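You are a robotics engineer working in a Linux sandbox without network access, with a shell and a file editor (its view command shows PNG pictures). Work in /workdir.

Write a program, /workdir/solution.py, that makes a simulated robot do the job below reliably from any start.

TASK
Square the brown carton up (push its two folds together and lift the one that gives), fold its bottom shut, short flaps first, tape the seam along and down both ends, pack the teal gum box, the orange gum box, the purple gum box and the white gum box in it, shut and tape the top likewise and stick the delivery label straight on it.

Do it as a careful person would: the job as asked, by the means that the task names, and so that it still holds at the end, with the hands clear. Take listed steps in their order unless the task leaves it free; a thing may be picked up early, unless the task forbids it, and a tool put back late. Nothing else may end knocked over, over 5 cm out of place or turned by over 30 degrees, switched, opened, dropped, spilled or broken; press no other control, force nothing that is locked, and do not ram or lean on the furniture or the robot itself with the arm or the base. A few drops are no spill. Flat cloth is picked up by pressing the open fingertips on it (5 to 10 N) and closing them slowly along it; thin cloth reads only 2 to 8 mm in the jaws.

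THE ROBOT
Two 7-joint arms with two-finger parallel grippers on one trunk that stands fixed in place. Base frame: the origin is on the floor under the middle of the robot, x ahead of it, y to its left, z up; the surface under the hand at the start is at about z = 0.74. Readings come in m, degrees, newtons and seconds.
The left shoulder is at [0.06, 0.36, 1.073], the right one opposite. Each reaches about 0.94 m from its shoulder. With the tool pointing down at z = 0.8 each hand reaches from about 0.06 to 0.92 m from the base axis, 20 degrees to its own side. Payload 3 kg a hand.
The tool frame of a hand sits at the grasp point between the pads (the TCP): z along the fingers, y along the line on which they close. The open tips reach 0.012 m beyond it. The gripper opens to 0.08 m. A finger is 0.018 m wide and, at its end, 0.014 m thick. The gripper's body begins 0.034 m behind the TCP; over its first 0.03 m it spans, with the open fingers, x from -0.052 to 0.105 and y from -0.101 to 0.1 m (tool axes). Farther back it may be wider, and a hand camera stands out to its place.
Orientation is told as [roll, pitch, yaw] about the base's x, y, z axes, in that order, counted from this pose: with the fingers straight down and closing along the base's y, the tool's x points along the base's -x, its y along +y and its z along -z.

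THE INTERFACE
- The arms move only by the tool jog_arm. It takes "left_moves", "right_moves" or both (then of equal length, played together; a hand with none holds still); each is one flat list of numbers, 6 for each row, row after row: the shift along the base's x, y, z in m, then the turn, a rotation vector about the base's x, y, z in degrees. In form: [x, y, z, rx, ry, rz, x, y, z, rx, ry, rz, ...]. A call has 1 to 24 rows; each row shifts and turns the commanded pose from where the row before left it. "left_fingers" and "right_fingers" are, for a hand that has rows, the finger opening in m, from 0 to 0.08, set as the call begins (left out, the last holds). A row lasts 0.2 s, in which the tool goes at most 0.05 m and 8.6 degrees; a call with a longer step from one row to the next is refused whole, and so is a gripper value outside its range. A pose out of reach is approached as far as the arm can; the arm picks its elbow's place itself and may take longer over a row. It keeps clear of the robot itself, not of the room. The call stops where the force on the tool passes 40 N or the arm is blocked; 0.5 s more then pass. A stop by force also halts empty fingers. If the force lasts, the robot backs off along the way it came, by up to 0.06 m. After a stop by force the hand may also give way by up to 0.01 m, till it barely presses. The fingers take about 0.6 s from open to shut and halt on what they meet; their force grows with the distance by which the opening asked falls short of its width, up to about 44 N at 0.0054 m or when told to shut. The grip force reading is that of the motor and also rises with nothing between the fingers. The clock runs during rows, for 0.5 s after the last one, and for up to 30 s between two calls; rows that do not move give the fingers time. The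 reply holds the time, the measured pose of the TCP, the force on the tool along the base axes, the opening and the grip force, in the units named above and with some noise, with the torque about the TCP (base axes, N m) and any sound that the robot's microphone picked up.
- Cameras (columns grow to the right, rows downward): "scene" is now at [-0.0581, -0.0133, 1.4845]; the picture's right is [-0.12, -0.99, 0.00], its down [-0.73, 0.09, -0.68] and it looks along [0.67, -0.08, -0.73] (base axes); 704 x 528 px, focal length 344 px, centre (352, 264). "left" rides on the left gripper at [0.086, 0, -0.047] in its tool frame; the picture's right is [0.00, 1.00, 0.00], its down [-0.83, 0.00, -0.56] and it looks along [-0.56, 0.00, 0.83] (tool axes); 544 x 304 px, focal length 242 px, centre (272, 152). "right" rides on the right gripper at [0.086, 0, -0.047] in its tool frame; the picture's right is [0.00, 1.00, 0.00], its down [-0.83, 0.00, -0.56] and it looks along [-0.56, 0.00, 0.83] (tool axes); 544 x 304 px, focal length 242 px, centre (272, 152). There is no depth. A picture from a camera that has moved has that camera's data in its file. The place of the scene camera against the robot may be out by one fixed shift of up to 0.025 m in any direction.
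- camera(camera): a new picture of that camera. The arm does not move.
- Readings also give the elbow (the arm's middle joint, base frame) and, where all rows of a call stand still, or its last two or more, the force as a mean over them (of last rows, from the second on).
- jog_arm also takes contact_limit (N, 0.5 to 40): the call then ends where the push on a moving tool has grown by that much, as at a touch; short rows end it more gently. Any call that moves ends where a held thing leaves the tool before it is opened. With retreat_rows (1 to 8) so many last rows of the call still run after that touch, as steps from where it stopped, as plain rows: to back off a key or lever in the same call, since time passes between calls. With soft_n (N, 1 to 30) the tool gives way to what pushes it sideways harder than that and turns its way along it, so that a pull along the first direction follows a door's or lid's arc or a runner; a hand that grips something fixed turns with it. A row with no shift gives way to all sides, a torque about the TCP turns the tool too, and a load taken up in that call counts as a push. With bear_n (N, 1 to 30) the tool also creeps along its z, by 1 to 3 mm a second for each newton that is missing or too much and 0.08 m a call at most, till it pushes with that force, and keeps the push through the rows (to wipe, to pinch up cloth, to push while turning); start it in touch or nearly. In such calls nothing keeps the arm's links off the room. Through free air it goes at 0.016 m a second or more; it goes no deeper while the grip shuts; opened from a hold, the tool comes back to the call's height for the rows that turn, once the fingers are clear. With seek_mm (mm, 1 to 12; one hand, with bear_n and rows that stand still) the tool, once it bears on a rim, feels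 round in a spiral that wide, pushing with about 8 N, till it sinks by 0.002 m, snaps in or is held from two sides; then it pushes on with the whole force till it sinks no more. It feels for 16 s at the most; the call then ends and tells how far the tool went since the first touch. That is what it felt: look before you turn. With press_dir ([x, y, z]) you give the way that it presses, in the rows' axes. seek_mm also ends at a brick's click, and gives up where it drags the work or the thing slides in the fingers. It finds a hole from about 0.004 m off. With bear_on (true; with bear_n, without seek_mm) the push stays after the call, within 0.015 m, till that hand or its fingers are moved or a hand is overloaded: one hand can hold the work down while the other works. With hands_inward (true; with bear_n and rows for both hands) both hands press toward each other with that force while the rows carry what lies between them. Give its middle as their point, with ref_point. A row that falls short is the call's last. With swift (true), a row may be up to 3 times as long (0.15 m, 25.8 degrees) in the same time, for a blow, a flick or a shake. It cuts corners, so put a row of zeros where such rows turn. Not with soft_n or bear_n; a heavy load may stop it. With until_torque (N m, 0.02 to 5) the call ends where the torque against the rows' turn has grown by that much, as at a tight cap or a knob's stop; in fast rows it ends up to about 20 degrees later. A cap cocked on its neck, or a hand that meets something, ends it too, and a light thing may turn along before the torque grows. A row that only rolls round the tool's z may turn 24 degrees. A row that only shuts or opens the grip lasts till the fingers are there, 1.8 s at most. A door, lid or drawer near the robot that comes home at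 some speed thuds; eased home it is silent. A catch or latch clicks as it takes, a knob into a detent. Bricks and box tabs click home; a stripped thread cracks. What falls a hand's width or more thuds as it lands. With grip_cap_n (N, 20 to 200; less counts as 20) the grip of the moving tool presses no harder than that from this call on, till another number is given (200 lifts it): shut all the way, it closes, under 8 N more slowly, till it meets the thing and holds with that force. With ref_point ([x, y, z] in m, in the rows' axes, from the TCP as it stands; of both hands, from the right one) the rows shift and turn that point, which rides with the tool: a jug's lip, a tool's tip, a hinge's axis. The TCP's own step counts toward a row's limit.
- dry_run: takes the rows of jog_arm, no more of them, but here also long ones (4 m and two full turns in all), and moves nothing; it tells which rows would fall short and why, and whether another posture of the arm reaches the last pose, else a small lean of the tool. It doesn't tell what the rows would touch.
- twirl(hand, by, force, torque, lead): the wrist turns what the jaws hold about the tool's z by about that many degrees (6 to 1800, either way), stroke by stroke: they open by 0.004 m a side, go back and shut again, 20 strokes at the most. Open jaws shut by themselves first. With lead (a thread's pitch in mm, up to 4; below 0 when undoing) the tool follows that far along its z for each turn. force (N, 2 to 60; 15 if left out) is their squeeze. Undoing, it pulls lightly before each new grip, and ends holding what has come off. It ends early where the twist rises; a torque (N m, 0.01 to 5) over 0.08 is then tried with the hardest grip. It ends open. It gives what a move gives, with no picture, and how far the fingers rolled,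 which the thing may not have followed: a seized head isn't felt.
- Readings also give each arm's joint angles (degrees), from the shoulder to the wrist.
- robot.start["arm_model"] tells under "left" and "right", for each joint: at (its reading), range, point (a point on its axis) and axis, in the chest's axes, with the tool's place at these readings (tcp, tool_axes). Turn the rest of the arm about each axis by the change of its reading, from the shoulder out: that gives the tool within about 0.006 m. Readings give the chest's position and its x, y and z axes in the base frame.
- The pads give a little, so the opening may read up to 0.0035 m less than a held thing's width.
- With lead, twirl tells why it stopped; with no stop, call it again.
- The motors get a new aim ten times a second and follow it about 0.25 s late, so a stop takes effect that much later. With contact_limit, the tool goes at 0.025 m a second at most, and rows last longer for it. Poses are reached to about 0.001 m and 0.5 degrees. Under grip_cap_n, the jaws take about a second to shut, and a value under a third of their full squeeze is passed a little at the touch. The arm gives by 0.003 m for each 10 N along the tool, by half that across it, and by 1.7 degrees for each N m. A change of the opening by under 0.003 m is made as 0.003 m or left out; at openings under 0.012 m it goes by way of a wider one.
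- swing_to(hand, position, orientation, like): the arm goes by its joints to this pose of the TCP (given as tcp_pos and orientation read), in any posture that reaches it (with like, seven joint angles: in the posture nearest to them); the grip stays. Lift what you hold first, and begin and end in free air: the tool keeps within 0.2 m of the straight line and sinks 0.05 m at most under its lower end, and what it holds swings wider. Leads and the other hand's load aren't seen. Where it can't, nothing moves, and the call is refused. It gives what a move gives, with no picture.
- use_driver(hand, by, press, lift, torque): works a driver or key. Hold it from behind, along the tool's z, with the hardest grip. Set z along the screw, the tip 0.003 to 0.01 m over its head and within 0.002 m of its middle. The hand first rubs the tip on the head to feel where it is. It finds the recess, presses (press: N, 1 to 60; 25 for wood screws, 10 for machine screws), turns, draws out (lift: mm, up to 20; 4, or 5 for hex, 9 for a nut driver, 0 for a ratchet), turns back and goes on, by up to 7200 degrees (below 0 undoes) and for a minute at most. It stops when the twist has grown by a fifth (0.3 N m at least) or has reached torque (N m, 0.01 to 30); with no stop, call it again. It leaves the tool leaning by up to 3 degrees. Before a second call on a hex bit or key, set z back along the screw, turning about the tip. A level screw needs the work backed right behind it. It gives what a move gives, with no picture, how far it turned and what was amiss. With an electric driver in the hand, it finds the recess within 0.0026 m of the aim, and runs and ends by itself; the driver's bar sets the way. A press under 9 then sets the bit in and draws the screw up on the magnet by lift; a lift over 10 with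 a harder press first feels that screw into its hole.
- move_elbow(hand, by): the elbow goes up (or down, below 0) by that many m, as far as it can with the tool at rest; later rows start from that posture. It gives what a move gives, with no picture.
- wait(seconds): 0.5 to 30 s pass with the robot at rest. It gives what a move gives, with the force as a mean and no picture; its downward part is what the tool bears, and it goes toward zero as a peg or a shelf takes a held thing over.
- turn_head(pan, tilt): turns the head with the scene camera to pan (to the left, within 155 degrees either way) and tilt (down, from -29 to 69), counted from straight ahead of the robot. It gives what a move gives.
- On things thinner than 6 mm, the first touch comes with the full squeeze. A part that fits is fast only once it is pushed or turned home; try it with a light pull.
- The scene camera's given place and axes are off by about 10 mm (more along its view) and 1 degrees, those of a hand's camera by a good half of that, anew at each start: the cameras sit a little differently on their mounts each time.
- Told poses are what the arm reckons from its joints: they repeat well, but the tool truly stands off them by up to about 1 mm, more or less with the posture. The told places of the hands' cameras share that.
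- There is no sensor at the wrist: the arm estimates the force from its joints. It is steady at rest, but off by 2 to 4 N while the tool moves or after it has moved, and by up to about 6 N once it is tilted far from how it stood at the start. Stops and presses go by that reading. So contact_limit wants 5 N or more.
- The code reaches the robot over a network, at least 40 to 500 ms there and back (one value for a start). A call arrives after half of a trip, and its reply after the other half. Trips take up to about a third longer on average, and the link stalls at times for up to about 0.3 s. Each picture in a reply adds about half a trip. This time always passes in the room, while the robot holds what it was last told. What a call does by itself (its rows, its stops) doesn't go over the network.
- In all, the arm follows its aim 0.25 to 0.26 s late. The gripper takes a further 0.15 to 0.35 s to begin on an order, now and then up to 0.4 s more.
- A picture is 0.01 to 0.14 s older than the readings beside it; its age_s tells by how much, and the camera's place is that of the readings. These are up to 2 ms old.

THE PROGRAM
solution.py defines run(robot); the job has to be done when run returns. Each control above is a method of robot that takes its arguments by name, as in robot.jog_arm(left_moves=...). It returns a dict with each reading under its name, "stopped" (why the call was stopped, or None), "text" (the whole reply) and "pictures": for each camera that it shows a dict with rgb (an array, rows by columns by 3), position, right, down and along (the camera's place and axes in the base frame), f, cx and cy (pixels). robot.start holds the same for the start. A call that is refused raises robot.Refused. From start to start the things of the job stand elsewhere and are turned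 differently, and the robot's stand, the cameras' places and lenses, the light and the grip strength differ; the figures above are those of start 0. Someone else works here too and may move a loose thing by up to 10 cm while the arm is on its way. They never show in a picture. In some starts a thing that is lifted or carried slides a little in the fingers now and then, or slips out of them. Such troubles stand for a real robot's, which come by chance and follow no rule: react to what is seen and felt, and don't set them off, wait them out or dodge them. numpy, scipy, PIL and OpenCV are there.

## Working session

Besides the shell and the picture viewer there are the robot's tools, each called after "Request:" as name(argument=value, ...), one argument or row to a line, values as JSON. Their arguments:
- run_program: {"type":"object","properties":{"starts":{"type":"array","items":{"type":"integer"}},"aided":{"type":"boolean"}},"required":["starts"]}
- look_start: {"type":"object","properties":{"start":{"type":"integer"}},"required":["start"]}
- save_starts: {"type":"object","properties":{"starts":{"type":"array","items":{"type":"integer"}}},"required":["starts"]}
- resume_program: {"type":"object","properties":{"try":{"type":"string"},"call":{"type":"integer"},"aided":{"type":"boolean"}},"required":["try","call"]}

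Start 0 reads:
time: 0.0
left_tcp_pos: [0.4857, 0.2042, 1.0558]
left_orientation: [0.0, 0.0, 0.1]
left_contact_force: [0.0, 0.0, 0.0]
left_wrist_torque: [0.0, 0.0, 0.0]
left_opening: 0.0799
left_grasp_force: 0.1
left_joint angles: [11.6, -15.2, 8.2, 137.6, 2.6, 57.5, 18.2]
left_elbow: [0.053, 0.349, 1.3991]
right_tcp_pos: [0.5518, -0.2082, 0.9783]
right_orientation: [0.0, 0.0, 0.0]
right_contact_force: [0.0, 0.0, 0.0]
right_wrist_torque: [0.0, 0.0, 0.0]
right_opening: 0.0799
right_grasp_force: 0.0
right_joint angles: [12.5, 1.3, 4.7, 131.7, -0.2, 47.0, 17.2]
right_elbow: [0.146, -0.3339, 1.3868]
chest position: [0.0001, -0.0, 1.0731]
chest axes: [[1.0, 0.0004, 0.0], [-0.0004, 1.0, 0.0], [0.0, 0.0, 1.0]]
head pan, tilt: [-7.2, 47.2]
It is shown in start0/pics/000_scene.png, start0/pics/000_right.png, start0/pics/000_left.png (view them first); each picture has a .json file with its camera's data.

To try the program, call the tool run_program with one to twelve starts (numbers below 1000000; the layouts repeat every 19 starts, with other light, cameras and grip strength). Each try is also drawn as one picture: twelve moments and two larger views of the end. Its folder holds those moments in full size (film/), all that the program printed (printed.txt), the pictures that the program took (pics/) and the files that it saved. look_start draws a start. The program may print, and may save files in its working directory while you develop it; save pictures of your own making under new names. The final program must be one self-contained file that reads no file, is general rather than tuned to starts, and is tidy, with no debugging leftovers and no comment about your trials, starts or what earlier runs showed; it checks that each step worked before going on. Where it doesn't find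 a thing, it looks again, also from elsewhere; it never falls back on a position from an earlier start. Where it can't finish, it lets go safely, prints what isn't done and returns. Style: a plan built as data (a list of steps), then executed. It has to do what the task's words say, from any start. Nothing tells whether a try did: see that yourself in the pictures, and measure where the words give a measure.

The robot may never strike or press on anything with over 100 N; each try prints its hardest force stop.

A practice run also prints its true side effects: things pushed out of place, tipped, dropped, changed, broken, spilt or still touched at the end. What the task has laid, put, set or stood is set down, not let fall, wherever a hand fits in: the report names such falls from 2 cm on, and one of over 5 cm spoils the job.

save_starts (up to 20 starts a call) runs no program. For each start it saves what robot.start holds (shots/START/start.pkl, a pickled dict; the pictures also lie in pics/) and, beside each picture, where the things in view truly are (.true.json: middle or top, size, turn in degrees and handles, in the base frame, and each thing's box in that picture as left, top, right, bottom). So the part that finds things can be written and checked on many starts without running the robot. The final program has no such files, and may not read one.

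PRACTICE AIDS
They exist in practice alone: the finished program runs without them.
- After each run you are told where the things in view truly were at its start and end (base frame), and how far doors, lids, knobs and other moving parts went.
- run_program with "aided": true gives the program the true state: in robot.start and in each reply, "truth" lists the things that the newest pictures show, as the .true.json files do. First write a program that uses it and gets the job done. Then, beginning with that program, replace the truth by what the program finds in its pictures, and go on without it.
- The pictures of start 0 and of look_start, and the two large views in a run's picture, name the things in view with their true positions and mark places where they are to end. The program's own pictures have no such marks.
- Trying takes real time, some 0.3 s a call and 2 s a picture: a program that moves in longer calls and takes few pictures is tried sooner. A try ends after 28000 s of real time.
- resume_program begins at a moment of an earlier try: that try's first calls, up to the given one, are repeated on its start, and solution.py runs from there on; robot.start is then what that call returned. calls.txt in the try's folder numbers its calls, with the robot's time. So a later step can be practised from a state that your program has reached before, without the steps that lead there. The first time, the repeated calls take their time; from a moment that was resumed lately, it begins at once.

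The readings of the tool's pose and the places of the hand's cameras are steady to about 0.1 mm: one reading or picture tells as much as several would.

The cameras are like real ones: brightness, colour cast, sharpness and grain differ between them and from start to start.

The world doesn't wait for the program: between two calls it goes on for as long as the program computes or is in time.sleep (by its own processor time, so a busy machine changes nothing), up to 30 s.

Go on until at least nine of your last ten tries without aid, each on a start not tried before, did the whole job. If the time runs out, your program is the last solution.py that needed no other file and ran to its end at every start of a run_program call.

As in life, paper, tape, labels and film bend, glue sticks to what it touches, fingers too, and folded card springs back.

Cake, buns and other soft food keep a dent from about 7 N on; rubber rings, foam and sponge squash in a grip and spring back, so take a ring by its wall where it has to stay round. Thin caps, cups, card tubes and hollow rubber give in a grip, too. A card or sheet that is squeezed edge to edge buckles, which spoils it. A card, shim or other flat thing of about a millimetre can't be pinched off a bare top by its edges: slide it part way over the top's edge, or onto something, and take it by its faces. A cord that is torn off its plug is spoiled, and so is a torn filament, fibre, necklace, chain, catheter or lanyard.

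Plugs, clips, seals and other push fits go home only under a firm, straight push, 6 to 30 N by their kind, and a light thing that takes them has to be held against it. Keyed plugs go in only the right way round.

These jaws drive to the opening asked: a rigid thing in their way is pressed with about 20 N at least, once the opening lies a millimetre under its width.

```bash
cd /workdir; ls -laR . | head -50; cat start0/pics/*.json; nproc; free -g; python3 -c "import cv2, scipy, numpy; print(cv2.__version__, scipy.__version__, numpy.__version__)"; pip list 2>/dev/null
```

```text
.:
total 16
drwxr-xr-x  4 agent agent 4096 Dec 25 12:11 .
drwxr-xr-x 22 root  root  4096 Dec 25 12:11 ..
drwxr-xr-x  2 agent agent 4096 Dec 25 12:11 pics
drwxr-xr-x  3 agent agent 4096 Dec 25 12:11 start0

./pics:
total 8
drwxr-xr-x 2 agent agent 4096 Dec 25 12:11 .
drwxr-xr-x 4 agent agent 4096 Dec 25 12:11 ..

./start0:
total 12
drwxr-xr-x 3 agent agent 4096 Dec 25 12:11 .
drwxr-xr-x 4 agent agent 4096 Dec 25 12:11 ..
drwxr-xr-x 2 agent agent 4096 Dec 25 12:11 pics

./start0/pics:
total 960
drwxr-xr-x 2 agent agent   4096 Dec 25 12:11 .
drwxr-xr-x 3 agent agent   4096 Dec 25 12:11 ..
-rw-r--r-- 1 agent agent    193 Jan  1  1970 000_left.json
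-rw-r--r-- 1 agent agent 238689 Jan  1  1970 000_left.png
-rw-r--r-- 1 agent agent    194 Jan  1  1970 000_right.json
-rw-r--r-- 1 agent agent 252323 Jan  1  1970 000_right.png
-rw-r--r-- 1 agent agent    200 Jan  1  1970 000_scene.json
-rw-r--r-- 1 agent agent 466273 Jan  1  1970 000_scene.png
{"position": [0.4, 0.2043, 1.1018], "right": [-0.0017, 1.0, -0.0001], "down": [0.8272, 0.0014, 0.5619], "along": [0.5619, 0.0009, -0.8272], "f": 242.3, "cx": 272.0, "cy": 152.0, "age_s": 0.044}{"position": [0.4657, -0.2074, 1.0245], "right": [-0.001, 1.0, -0.0001], "down": [0.827, 0.0009, 0.5621], "along": [0.5621, 0.0005, -0.827], "f": 242.3, "cx": 272.0, "cy": 152.0, "age_s": 0.041}{"position": [-0.0581, -0.0133, 1.4845], "right": [-0.1244, -0.9922, 0.0], "down": [-0.7283, 0.0913, -0.6791], "along": [0.6739, -0.0845, -0.734], "f": 344.3, "cx": 352.0, "cy": 264.0, "age_s": 0.027}2
               total        used        free      shared  buff/cache   available
Mem:               3           0           3           0           0           3
Swap:              0           0           0
4.12.0 1.16.1 2.3.5
```

View /workdir/start0/pics/000_scene.png

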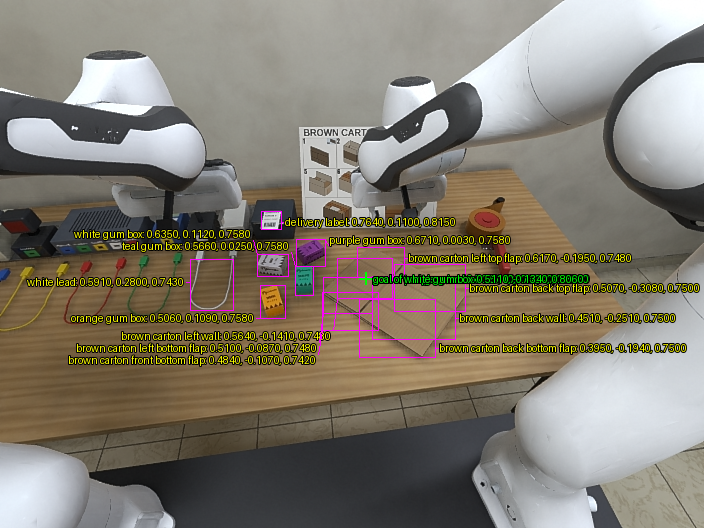

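View /workdir/start0/pics/000_right.png

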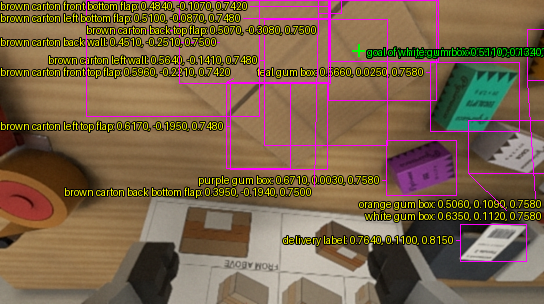

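View /workdir/start0/pics/000_left.png

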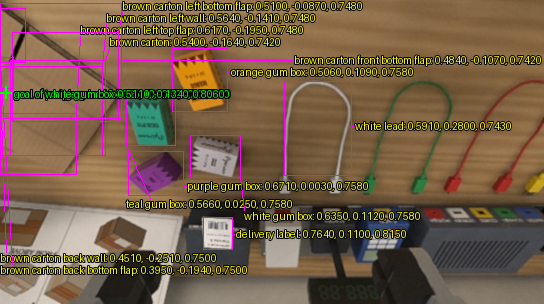

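Request:
save_starts(
  starts=[0,1,2,3,4,5,6,7,8,9,10,11,12,13,14,15,16,17,18],
)

```text
shots/0: start.pkl, pics/000_scene.true.json, pics/000_right.true.json, pics/000_left.true.json
shots/1: start.pkl, pics/000_scene.true.json, pics/000_right.true.json, pics/000_left.true.json
shots/2: start.pkl, pics/000_scene.true.json, pics/000_right.true.json, pics/000_left.true.json
shots/3: start.pkl, pics/000_scene.true.json, pics/000_right.true.json, pics/000_left.true.json
shots/4: start.pkl, pics/000_scene.true.json, pics/000_right.true.json, pics/000_left.true.json
shots/5: start.pkl, pics/000_scene.true.json, pics/000_right.true.json, pics/000_left.true.json
shots/6: start.pkl, pics/000_scene.true.json, pics/000_right.true.json, pics/000_left.true.json
shots/7: start.pkl, pics/000_scene.true.json, pics/000_right.true.json, pics/000_left.true.json
shots/8: start.pkl, pics/000_scene.true.json, pics/000_right.true.json, pics/000_left.true.json
shots/9: start.pkl, pics/000_scene.true.json, pics/000_right.true.json, pics/000_left.true.json
shots/10: start.pkl, pics/000_scene.true.json, pics/000_right.true.json, pics/000_left.true.json
shots/11: start.pkl, pics/000_scene.true.json, pics/000_right.true.json, pics/000_left.true.json
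shots/12: start.pkl, pics/000_scene.true.json, pics/000_right.true.json, pics/000_left.true.json
shots/13: start.pkl, pics/000_scene.true.json, pics/000_right.true.json, pics/000_left.true.json
shots/14: start.pkl, pics/000_scene.true.json, pics/000_right.true.json, pics/000_left.true.json
shots/15: start.pkl, pics/000_scene.true.json, pics/000_right.true.json, pics/000_left.true.json
shots/16: start.pkl, pics/000_scene.true.json, pics/000_right.true.json, pics/000_left.true.json
shots/17: start.pkl, pics/000_scene.true.json, pics/000_right.true.json, pics/000_left.true.json
shots/18: start.pkl, pics/000_scene.true.json, pics/000_right.true.json, pics/000_left.true.json
```

```bash
cd /workdir; ls -R shots/0; cat shots/0/pics/000_scene.true.json; python3 -c "
import pickle
d=pickle.load(open('shots/0/start.pkl','rb'))
for k,v in d.items():
    if k!='pictures': print(k, v)
print(d['pictures']['scene'].keys())
"
```

```text
shots/0:
pics
start.pkl

shots/0/pics:
000_left.json
000_left.png
000_left.true.json
000_right.json
000_right.png
000_right.true.json
000_scene.json
000_scene.png
000_scene.true.json
{"time_s": 0.0, "things": [{"name": "brown carton", "centre": [0.54, -0.164, 0.742], "size": [0.19, 0.096, 0.004], "yaw": -136.0, "tilt": 0, "foot_top_z": [0.74, 0.743]}, {"name": "teal gum box", "centre": [0.566, 0.025, 0.758], "size": [0.045, 0.07, 0.036], "yaw": -92.0, "tilt": 0, "foot_top_z": [0.74, 0.776], "box": [295, 266, 313, 295]}, {"name": "brown carton inside", "top": [0.511, -0.134, 0.806], "size": [0.178, 0.113], "yaw": -136.0}, {"name": "orange gum box", "centre": [0.506, 0.109, 0.758], "size": [0.045, 0.07, 0.036], "yaw": -76.0, "tilt": 0, "foot_top_z": [0.74, 0.776], "box": [260, 285, 285, 318]}, {"name": "purple gum box", "centre": [0.671, 0.003, 0.758],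 "size": [0.045, 0.07, 0.036], "yaw": -151.0, "tilt": 0, "foot_top_z": [0.74, 0.776], "box": [296, 239, 325, 266]}, {"name": "white gum box", "centre": [0.635, 0.112, 0.758], "size": [0.045, 0.07, 0.036], "yaw": -17.0, "tilt": 0, "foot_top_z": [0.74, 0.776], "box": [257, 254, 288, 276]}, {"name": "delivery label", "centre": [0.764, 0.11, 0.815], "size": [0.05, 0.08, 0.0], "yaw": -96.0, "tilt": 0, "foot_top_z": [0.815, 0.816], "box": [261, 211, 281, 229]}, {"name": "brown carton left top flap", "centre": [0.617, -0.195, 0.748], "handles": [[0.633, -0.212, 0.748]], "moves": "turns", "axis": [0.71, 0.7, -0.03], "pivot": [0.595, -0.172, 0.748], "now": 0.0, "shut_open": [90.0, 0.0], "box": [357, 247, 404, 277]}, {"name": "brown carton left wall", "centre": [0.564, -0.141, 0.748], "moves": "turns", "axis": [-0.7, 0.71, 0.0], "pivot": [0.519, -0.185, 0.748], "now": 2.0, "shut_open": [90.0, 0.0], "box": [337, 258, 392, 298]}, {"name": "brown carton front top flap", "centre": [0.596, -0.221, 0.742], "handles": [[0.613, -0.238, 0.742]], "moves": "turns", "axis": [-0.71, -0.7, 0.0], "pivot": [0.574, -0.198, 0.742], "now": 0.0, "shut_open": [90.0, 0.0]}, {"name": "brown carton back wall", "centre": [0.451, -0.251, 0.75], "moves": "turns", "axis": [-0.7, 0.71, 0.0], "pivot": [0.383, -0.318, 0.748], "now": 178.0, "shut_open": [90.0, 0.0], "box": [372, 276, 455, 339]}, {"name": "brown carton back top flap", "centre": [0.507, -0.308, 0.75], "handles": [[0.524, -0.325, 0.75]], "moves": "turns", "axis": [0.71, 0.7, 0.0], "pivot": [0.485, -0.286, 0.75], "now": 0.0, "shut_open": [90.0, 0.0], "box": [394, 264, 465, 311]}, {"name": "brown carton left bottom flap", "centre": [0.51, -0.087, 0.748], "handles": [[0.48, -0.084, 0.749]], "moves": "turns", "axis": [-0.71, -0.7, 0.03], "pivot": [0.533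, -0.109, 0.748], "now": 0.0, "shut_open": [90.0, 0.0], "box": [323, 277, 372, 313]}, {"name": "brown carton front bottom flap", "centre": [0.484, -0.107, 0.742], "handles": [[0.49, -0.068, 0.742]], "moves": "turns", "axis": [0.71, 0.7, 0.0], "pivot": [0.507, -0.129, 0.742], "now": 0.0, "shut_open": [90.0, 0.0], "box": [322, 292, 378, 330]}, {"name": "brown carton back bottom flap", "centre": [0.395, -0.194, 0.75], "handles": [[0.357, -0.199, 0.75]], "moves": "turns", "axis": [-0.71, -0.7, 0.0], "pivot": [0.417, -0.217, 0.75], "now": 0.0, "shut_open": [90.0, 0.0], "box": [359, 299, 435, 357]}, {"name": "white lead", "centre": [0.591, 0.28, 0.743], "corners": [[0.533, 0.314, 0.742], [0.526, 0.246, 0.742], [0.686, 0.232, 0.746], [0.686, 0.328, 0.746]], "top_z": 0.746, "box": [190, 259, 233, 310]}]}stopped None
text time: 0.0
left_tcp_pos: [0.4857, 0.2042, 1.0558]
left_orientation: [0.0, 0.0, 0.1]
left_contact_force: [0.0, 0.0, 0.0]
left_wrist_torque: [0.0, 0.0, 0.0]
left_opening: 0.0799
left_grasp_force: 0.1
left_joint angles: [11.6, -15.2, 8.2, 137.6, 2.6, 57.5, 18.2]
left_elbow: [0.053, 0.349, 1.3991]
right_tcp_pos: [0.5518, -0.2082, 0.9783]
right_orientation: [0.0, 0.0, 0.0]
right_contact_force: [0.0, 0.0, 0.0]
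right_wrist_torque: [0.0, 0.0, 0.0]
right_opening: 0.0799
right_grasp_force: 0.0
right_joint angles: [12.5, 1.3, 4.7, 131.7, -0.2, 47.0, 17.2]
right_elbow: [0.146, -0.3339, 1.3868]
chest position: [0.0001, -0.0, 1.0731]
chest axes: [[1.0, 0.0004, 0.0], [-0.0004, 1.0, 0.0], [0.0, 0.0, 1.0]]
head pan, tilt: [-7.2, 47.2]
time 0.0
left_tcp_pos [0.4857, 0.2042, 1.0558]
left_orientation [0.0, 0.0, 0.1]
left_contact_force [0.0, 0.0, 0.0]
left_wrist_torque [0.0, 0.0, 0.0]
left_opening 0.0799
left_grasp_force 0.1
left_joint angles [11.6, -15.2, 8.2, 137.6, 2.6, 57.5, 18.2]
left_elbow [0.053, 0.349, 1.3991]
right_tcp_pos [0.5518, -0.2082, 0.9783]
right_orientation [0.0, 0.0, 0.0]
right_contact_force [0.0, 0.0, 0.0]
right_wrist_torque [0.0, 0.0, 0.0]
right_opening 0.0799
right_grasp_force 0.0
right_joint angles [12.5, 1.3, 4.7, 131.7, -0.2, 47.0, 17.2]
right_elbow [0.146, -0.3339, 1.3868]
chest position [0.0001, -0.0, 1.0731]
chest axes [[1.0, 0.0004, 0.0], [-0.0004, 1.0, 0.0], [0.0, 0.0, 1.0]]
head pan, tilt [-7.2, 47.2]
arm_model {'left': {'at': [11.57, -15.25, 8.21, 137.62, 2.55, 57.51, 18.18], 'range': [[-164.0, 164.0], [-99.0, 99.0], [-164.0, 164.0], [6.0, 174.0], [-164.0, 164.0], [-33.0, 179.0], [-209.0, 119.0]], 'point': [[0.06, 0.36, 0.0], [0.06, 0.36, 0.0], [-0.0214, 0.3767, 0.3049], [0.0534, 0.3493, 0.3264], [0.4022, 0.2313, 0.1896], [0.4022, 0.2313, 0.1896], [0.4858, 0.204, 0.0826]], 'axis': [[0.0, 0.0, -1.0], [0.2005, 0.9797, 0.0], [0.2577, -0.0527, -0.9648], [0.3334, 0.942, 0.0376], [-0.8016, 0.2623, 0.5372], [0.311, 0.9504, 0.0], [0.0, 0.0, 1.0]], 'slides': [False, False, False, False, False, False, False], 'tcp': [0.4858, 0.204, -0.0174], 'tool_axes': [[-1.0, -0.001, 0.0], [-0.001, 1.0, 0.0], [0.0, 0.0, -1.0]]}, 'right': {'at': [12.46, 1.31, 4.68, 131.7, -0.16, 46.99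, 17.24], 'range': [[-164.0, 164.0], [-99.0, 99.0], [-164.0, 164.0], [6.0, 174.0], [-164.0, 164.0], [-33.0, 179.0], [-209.0, 119.0]], 'point': [[0.06, -0.36, 0.0], [0.06, -0.36, 0.0], [0.067, -0.3584, 0.3159], [0.1458, -0.3341, 0.314], [0.4679, -0.2344, 0.1125], [0.4679, -0.2344, 0.1125], [0.5519, -0.2083, 0.0055]], 'axis': [[0.0, 0.0, 1.0], [-0.2157, 0.9765, 0.0], [0.0222, 0.0049, 0.9997], [-0.2947, 0.9556, 0.0019], [0.6985, 0.2168, -0.682], [-0.2965, 0.955, -0.0001], [0.0002, -0.0001, -1.0]], 'slides': [False, False, False, False, False, False, False], 'tcp': [0.5519, -0.2083, -0.0945], 'tool_axes': [[-1.0, -0.0001, -0.0002], [-0.0001, 1.0, -0.0001], [0.0002, -0.0001, -1.0]]}}
dict_keys(['position', 'right', 'down', 'along', 'f', 'cx', 'cy', 'age_s', 'rgb'])
```

View /workdir/shots/0/pics/000_scene.png

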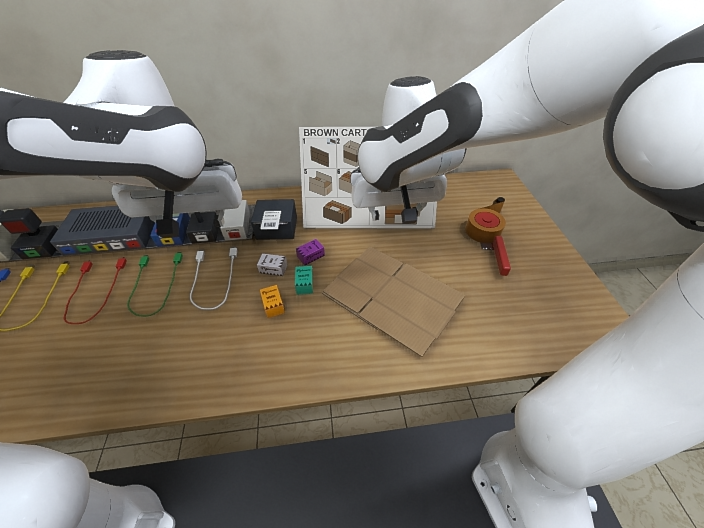

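```bash
cd /workdir; mkdir -p v; python3 -c "
from PIL import Image
import numpy as np
for g in range(4):
    W=Image.new('RGB',(704*3,380*2))
    for i in range(6):
        s=g*6+i
        if s>18: break
        im=Image.open(f'shots/{s}/pics/000_scene.png').crop((0,80,704,460))
        W.paste(im,((i%3)*704,(i//3)*380))
    W.save(f'v/m{g}.png')
"
python3 -c "
import json
for s in range(19):
    seen={}
    for c in ['scene','left','right']:
        for t in json.load(open(f'/workdir/shots/{s}/pics/000_{c}.true.json'))['things']:
            seen[t['name']]=t
    print('---',s)
    for n,t in seen.items():
        if 'flap' in n or 'wall' in n: continue
        print('  ',n,t.get('centre',t.get('top')),t.get('size'),t.get('yaw'),t.get('handles',''))
"
```

```text
--- 0
   brown carton [0.54, -0.164, 0.742] [0.19, 0.096, 0.004] -136.0 
   teal gum box [0.566, 0.025, 0.758] [0.045, 0.07, 0.036] -92.0 
   brown carton inside [0.511, -0.134, 0.806] [0.178, 0.113] -136.0 
   orange gum box [0.506, 0.109, 0.758] [0.045, 0.07, 0.036] -76.0 
   purple gum box [0.671, 0.003, 0.758] [0.045, 0.07, 0.036] -151.0 
   white gum box [0.635, 0.112, 0.758] [0.045, 0.07, 0.036] -17.0 
   delivery label [0.764, 0.11, 0.815] [0.05, 0.08, 0.0] -96.0 
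   white lead [0.591, 0.28, 0.743] None None 
--- 1
   brown carton [0.737, -0.069, 0.742] [0.19, 0.096, 0.004] -105.0 
   teal gum box [0.686, 0.171, 0.758] [0.045, 0.07, 0.036] 138.0 
   brown carton inside [0.697, -0.058, 0.806] [0.178, 0.113] -105.0 
   orange gum box [0.575, 0.024, 0.758] [0.045, 0.07, 0.036] 177.0 
   purple gum box [0.804, 0.109, 0.758] [0.045, 0.07, 0.036] -92.0 
   white gum box [0.53, 0.203, 0.758] [0.045, 0.07, 0.036] 27.0 
   delivery label [0.881, 0.177, 0.815] [0.05, 0.08, 0.0] -82.0 
   red tape gun [0.652, -0.373, 0.769] [0.307, 0.125, 0.058] -22.0 [[0.559, -0.354, 0.769]]
--- 2
   brown carton [0.573, -0.233, 0.742] [0.19, 0.096, 0.004] -72.0 
   teal gum box [0.547, -0.037, 0.758] [0.045, 0.07, 0.036] -77.0 
   brown carton inside [0.533, -0.247, 0.806] [0.178, 0.113] -72.0 
   orange gum box [0.577, 0.066, 0.758] [0.045, 0.07, 0.036] -73.0 
   purple gum box [0.667, -0.026, 0.758] [0.045, 0.07, 0.036] -2.0 
   white gum box [0.454, 0.108, 0.758] [0.045, 0.07, 0.036] 173.0 
   delivery label [0.742, 0.001, 0.815] [0.05, 0.08, 0.0] -86.0 
   white lead [0.591, 0.23, 0.743] None None 
--- 3
   brown carton [0.653, -0.061, 0.742] [0.19, 0.096, 0.004] -76.0 
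   teal gum box [0.477, 0.094, 0.758] [0.045, 0.07, 0.036] 33.0 
   brown carton inside [0.612, -0.071, 0.806] [0.178, 0.113] -76.0 
   orange gum box [0.573, 0.171, 0.758] [0.045, 0.07, 0.036] 32.0 
   purple gum box [0.684, 0.135, 0.758] [0.045, 0.07, 0.036] -26.0 
   white gum box [0.645, 0.266, 0.758] [0.045, 0.07, 0.036] 107.0 
   delivery label [0.763, 0.193, 0.815] [0.05, 0.08, 0.0] -80.0 
   white lead [0.591, 0.38, 0.743] None None 
--- 4
   brown carton [0.622, -0.096, 0.742] [0.19, 0.096, 0.004] -106.0 
   teal gum box [0.517, 0.108, 0.758] [0.045, 0.07, 0.036] 154.0 
   brown carton inside [0.581, -0.084, 0.806] [0.178, 0.113] -106.0 
   orange gum box [0.676, 0.205, 0.758] [0.045, 0.07, 0.036] -84.0 
   purple gum box [0.789, 0.27, 0.758] [0.045, 0.07, 0.036] -179.0 
   white gum box [0.729, 0.065, 0.758] [0.045, 0.07, 0.036] -96.0 
   delivery label [0.799, 0.151, 0.815] [0.05, 0.08, 0.0] -91.0 
   white lead [0.641, 0.38, 0.743] None None 
   red tape gun [0.695, -0.445, 0.769] [0.307, 0.125, 0.058] 9.0 [[0.606, -0.477, 0.769]]
--- 5
   brown carton [0.613, 0.023, 0.742] [0.19, 0.096, 0.004] -119.0 
   teal gum box [0.517, 0.208, 0.758] [0.045, 0.07, 0.036] 47.0 
   brown carton inside [0.577, 0.044, 0.806] [0.178, 0.113] -119.0 
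   orange gum box [0.694, 0.181, 0.758] [0.045, 0.07, 0.036] -90.0 
   purple gum box [0.793, 0.1, 0.758] [0.045, 0.07, 0.036] 126.0 
   white gum box [0.677, 0.281, 0.758] [0.045, 0.07, 0.036] 6.0 
   delivery label [0.875, 0.169, 0.815] [0.05, 0.08, 0.0] -82.0 
   white lead [0.691, 0.38, 0.743] None None 
--- 6
   brown carton [0.704, -0.144, 0.742] [0.19, 0.096, 0.004] -103.0 
   teal gum box [0.708, 0.083, 0.758] [0.045, 0.07, 0.036] 81.0 
   brown carton inside [0.663, -0.134, 0.806] [0.178, 0.113] -103.0 
   orange gum box [0.496, 0.069, 0.758] [0.045, 0.07, 0.036] -84.0 
   purple gum box [0.712, 0.011, 0.758] [0.045, 0.07, 0.036] -98.0 
   white gum box [0.639, 0.164, 0.758] [0.045, 0.07, 0.036] -178.0 
   delivery label [0.814, 0.112, 0.815] [0.05, 0.08, 0.0] -88.0 
   white lead [0.641, 0.28, 0.743] None None 
   red tape gun [0.658, -0.509, 0.769] [0.307, 0.125, 0.058] -8.0 [[0.563, -0.513, 0.769]]
--- 7
   brown carton [0.758, -0.235, 0.742] [0.19, 0.096, 0.004] -96.0 
   teal gum box [0.571, -0.01, 0.758] [0.045, 0.07, 0.036] 108.0 
   brown carton inside [0.716, -0.231, 0.806] [0.178, 0.113] -96.0 
   orange gum box [0.714, 0.061, 0.758] [0.045, 0.07, 0.036] -96.0 
   purple gum box [0.68, -0.017, 0.758] [0.045, 0.07, 0.036] -100.0 
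   white gum box [0.815, -0.075, 0.758] [0.045, 0.07, 0.036] 12.0 
   delivery label [0.877, -0.003, 0.815] [0.05, 0.08, 0.0] -89.0 
   red tape gun [0.663, -0.548, 0.769] [0.307, 0.125, 0.058] -6.0 [[0.568, -0.555, 0.769]]
   white lead [0.691, 0.23, 0.743] None None 
   white plug [0.809, 0.182, 0.746] [0.019, 0.013, 0.051] -90.0 
--- 8
   brown carton [0.56, -0.08, 0.742] [0.19, 0.096, 0.004] -108.0 
   teal gum box [0.518, 0.084, 0.758] [0.045, 0.07, 0.036] 106.0 
   brown carton inside [0.519, -0.068, 0.806] [0.178, 0.113] -108.0 
   orange gum box [0.451, 0.195, 0.758] [0.045, 0.07, 0.036] 159.0 
   purple gum box [0.747, 0.006, 0.758] [0.045, 0.07, 0.036] 32.0 
   white gum box [0.561, 0.202, 0.758] [0.045, 0.07, 0.036] 20.0 
   delivery label [0.668, 0.177, 0.815] [0.05, 0.08, 0.0] -79.0 
   white lead [0.591, 0.38, 0.743] None None 
   white plug [0.709, 0.428, 0.746] [0.019, 0.013, 0.051] -90.0 
   label feeder [0.71, 0.185, 0.777] [0.12, 0.118, 0.075] -79.0 
--- 9
   teal gum box [0.691, 0.133, 0.758] [0.045, 0.07, 0.036] -77.0 
   brown carton inside [0.726, -0.16, 0.806] [0.178, 0.113] 151.0 
   orange gum box [0.641, 0.238, 0.758] [0.045, 0.07, 0.036] 3.0 
   purple gum box [0.718, 0.045, 0.758] [0.045, 0.07, 0.036] 126.0 
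   white gum box [0.792, 0.189, 0.758] [0.045, 0.07, 0.036] 115.0 
   delivery label [0.89, 0.16, 0.815] [0.05, 0.08, 0.0] -63.0 
   white lead [0.691, 0.38, 0.743] None None 
   red tape gun [0.672, -0.393, 0.769] [0.307, 0.125, 0.058] -6.0 [[0.577, -0.401, 0.769]]
--- 10
   brown carton [0.681, -0.236, 0.742] [0.19, 0.096, 0.004] -87.0 
   teal gum box [0.611, -0.035, 0.758] [0.045, 0.07, 0.036] 137.0 
   brown carton inside [0.639, -0.238, 0.806] [0.178, 0.113] -87.0 
   orange gum box [0.476, -0.154, 0.758] [0.045, 0.07, 0.036] -167.0 
   purple gum box [0.728, -0.063, 0.758] [0.045, 0.07, 0.036] 32.0 
   white gum box [0.702, 0.04, 0.758] [0.045, 0.07, 0.036] 87.0 
   delivery label [0.795, 0.062, 0.815] [0.05, 0.08, 0.0] -86.0 
   white lead [0.641, 0.23, 0.743] None None 
--- 11
   brown carton [0.75, -0.124, 0.742] [0.19, 0.096, 0.004] -123.0 
   teal gum box [0.616, 0.138, 0.758] [0.045, 0.07, 0.036] -108.0 
   brown carton inside [0.714, -0.101, 0.806] [0.178, 0.113] -123.0 
   orange gum box [0.725, 0.163, 0.758] [0.045, 0.07, 0.036] -61.0 
   purple gum box [0.61, 0.052, 0.758] [0.045, 0.07, 0.036] -125.0 
   white gum box [0.766, 0.068, 0.758] [0.045, 0.07, 0.036] -142.0 
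   delivery label [0.859, 0.079, 0.815] [0.05, 0.08, 0.0] -96.0 
   white lead [0.691, 0.28, 0.743] None None 
   white plug [0.809, 0.232, 0.746] [0.019, 0.013, 0.051] -90.0 
--- 12
   brown carton [0.502, -0.188, 0.742] [0.19, 0.096, 0.004] -103.0 
   teal gum box [0.551, 0.181, 0.758] [0.045, 0.07, 0.036] -148.0 
   brown carton inside [0.462, -0.178, 0.806] [0.178, 0.113] -103.0 
   orange gum box [0.712, -0.143, 0.758] [0.045, 0.07, 0.036] 179.0 
   purple gum box [0.425, 0.114, 0.758] [0.045, 0.07, 0.036] -144.0 
   white gum box [0.624, 0.057, 0.758] [0.045, 0.07, 0.036] -74.0 
   delivery label [0.799, 0.067, 0.815] [0.05, 0.08, 0.0] -87.0 
   white lead [0.591, 0.28, 0.743] None None 
--- 13
   brown carton [0.7, -0.077, 0.742] [0.19, 0.096, 0.004] -79.0 
   teal gum box [0.531, 0.064, 0.758] [0.045, 0.07, 0.036] 66.0 
   brown carton inside [0.659, -0.085, 0.806] [0.178, 0.113] -79.0 
   orange gum box [0.667, 0.173, 0.758] [0.045, 0.07, 0.036] 166.0 
   purple gum box [0.53, 0.179, 0.758] [0.045, 0.07, 0.036] 90.0 
   white gum box [0.598, 0.288, 0.758] [0.045, 0.07, 0.036] 7.0 
   delivery label [0.757, 0.163, 0.815] [0.05, 0.08, 0.0] -72.0 
   red tape gun [0.732, -0.37, 0.769] [0.307, 0.125, 0.058] -3.0 [[0.637, -0.382, 0.769]]
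--- 14
   brown carton [0.556, -0.104, 0.742] [0.19, 0.096, 0.004] -78.0 
   teal gum box [0.56, 0.111, 0.758] [0.045, 0.07, 0.036] -52.0 
   brown carton inside [0.515, -0.112, 0.806] [0.178, 0.113] -78.0 
   orange gum box [0.69, 0.175, 0.758] [0.045, 0.07, 0.036] 62.0 
   purple gum box [0.672, 0.269, 0.758] [0.045, 0.07, 0.036] 65.0 
   white gum box [0.44, 0.262, 0.758] [0.045, 0.07, 0.036] 14.0 
   delivery label [0.791, 0.141, 0.815] [0.05, 0.08, 0.0] -92.0 
   red tape gun [0.665, -0.417, 0.769] [0.307, 0.125, 0.058] -4.0 [[0.57, -0.429, 0.769]]
--- 15
   brown carton [0.537, -0.195, 0.742] [0.19, 0.096, 0.004] -132.0 
   teal gum box [0.627, 0.037, 0.758] [0.045, 0.07, 0.036] -77.0 
   brown carton inside [0.505, -0.166, 0.806] [0.178, 0.113] -132.0 
   orange gum box [0.447, 0.019, 0.758] [0.045, 0.07, 0.036] -176.0 
   purple gum box [0.721, -0.071, 0.758] [0.045, 0.07, 0.036] -13.0 
   white gum box [0.684, 0.129, 0.758] [0.045, 0.07, 0.036] -41.0 
   delivery label [0.758, 0.083, 0.815] [0.05, 0.08, 0.0] -91.0 
   white lead [0.591, 0.28, 0.743] None None 
--- 16
   brown carton [0.63, -0.23, 0.742] [0.19, 0.096, 0.004] -131.0 
   teal gum box [0.632, -0.036, 0.758] [0.045, 0.07, 0.036] 142.0 
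   brown carton inside [0.599, -0.202, 0.806] [0.178, 0.113] -131.0 
   orange gum box [0.473, -0.06, 0.758] [0.045, 0.07, 0.036] -27.0 
   purple gum box [0.784, -0.092, 0.758] [0.045, 0.07, 0.036] 39.0 
   white gum box [0.63, 0.096, 0.758] [0.045, 0.07, 0.036] 113.0 
   delivery label [0.771, 0.043, 0.815] [0.05, 0.08, 0.0] -91.0 
   white lead [0.641, 0.28, 0.743] None None 
   red tape gun [0.66, -0.544, 0.769] [0.307, 0.125, 0.058] -4.0 [[0.565, -0.554, 0.769]]
--- 17
   brown carton [0.611, -0.124, 0.742] [0.19, 0.096, 0.004] -116.0 
   teal gum box [0.486, 0.103, 0.758] [0.045, 0.07, 0.036] 30.0 
   brown carton inside [0.573, -0.105, 0.806] [0.178, 0.113] -116.0 
   orange gum box [0.414, 0.202, 0.758] [0.045, 0.07, 0.036] 131.0 
   purple gum box [0.671, 0.092, 0.758] [0.045, 0.07, 0.036] 29.0 
   white gum box [0.533, 0.204, 0.758] [0.045, 0.07, 0.036] -15.0 
   delivery label [0.798, 0.111, 0.815] [0.05, 0.08, 0.0] -103.0 
   white lead [0.591, 0.33, 0.743] None None 
--- 18
   brown carton [0.66, -0.2, 0.742] [0.19, 0.096, 0.004] -89.0 
   teal gum box [0.751, 0.148, 0.758] [0.045, 0.07, 0.036] 80.0 
   brown carton inside [0.618, -0.201, 0.806] [0.178, 0.113] -89.0 
   orange gum box [0.617, 0.149, 0.758] [0.045, 0.07, 0.036] 44.0 
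   purple gum box [0.609, 0.054, 0.758] [0.045, 0.07, 0.036] 10.0 
   white gum box [0.477, -0.003, 0.758] [0.045, 0.07, 0.036] -16.0 
   delivery label [0.735, 0.013, 0.815] [0.05, 0.08, 0.0] -83.0 
   white lead [0.641, 0.28, 0.743] None None 
   white plug [0.759, 0.328, 0.746] [0.019, 0.013, 0.051] -90.0 
```

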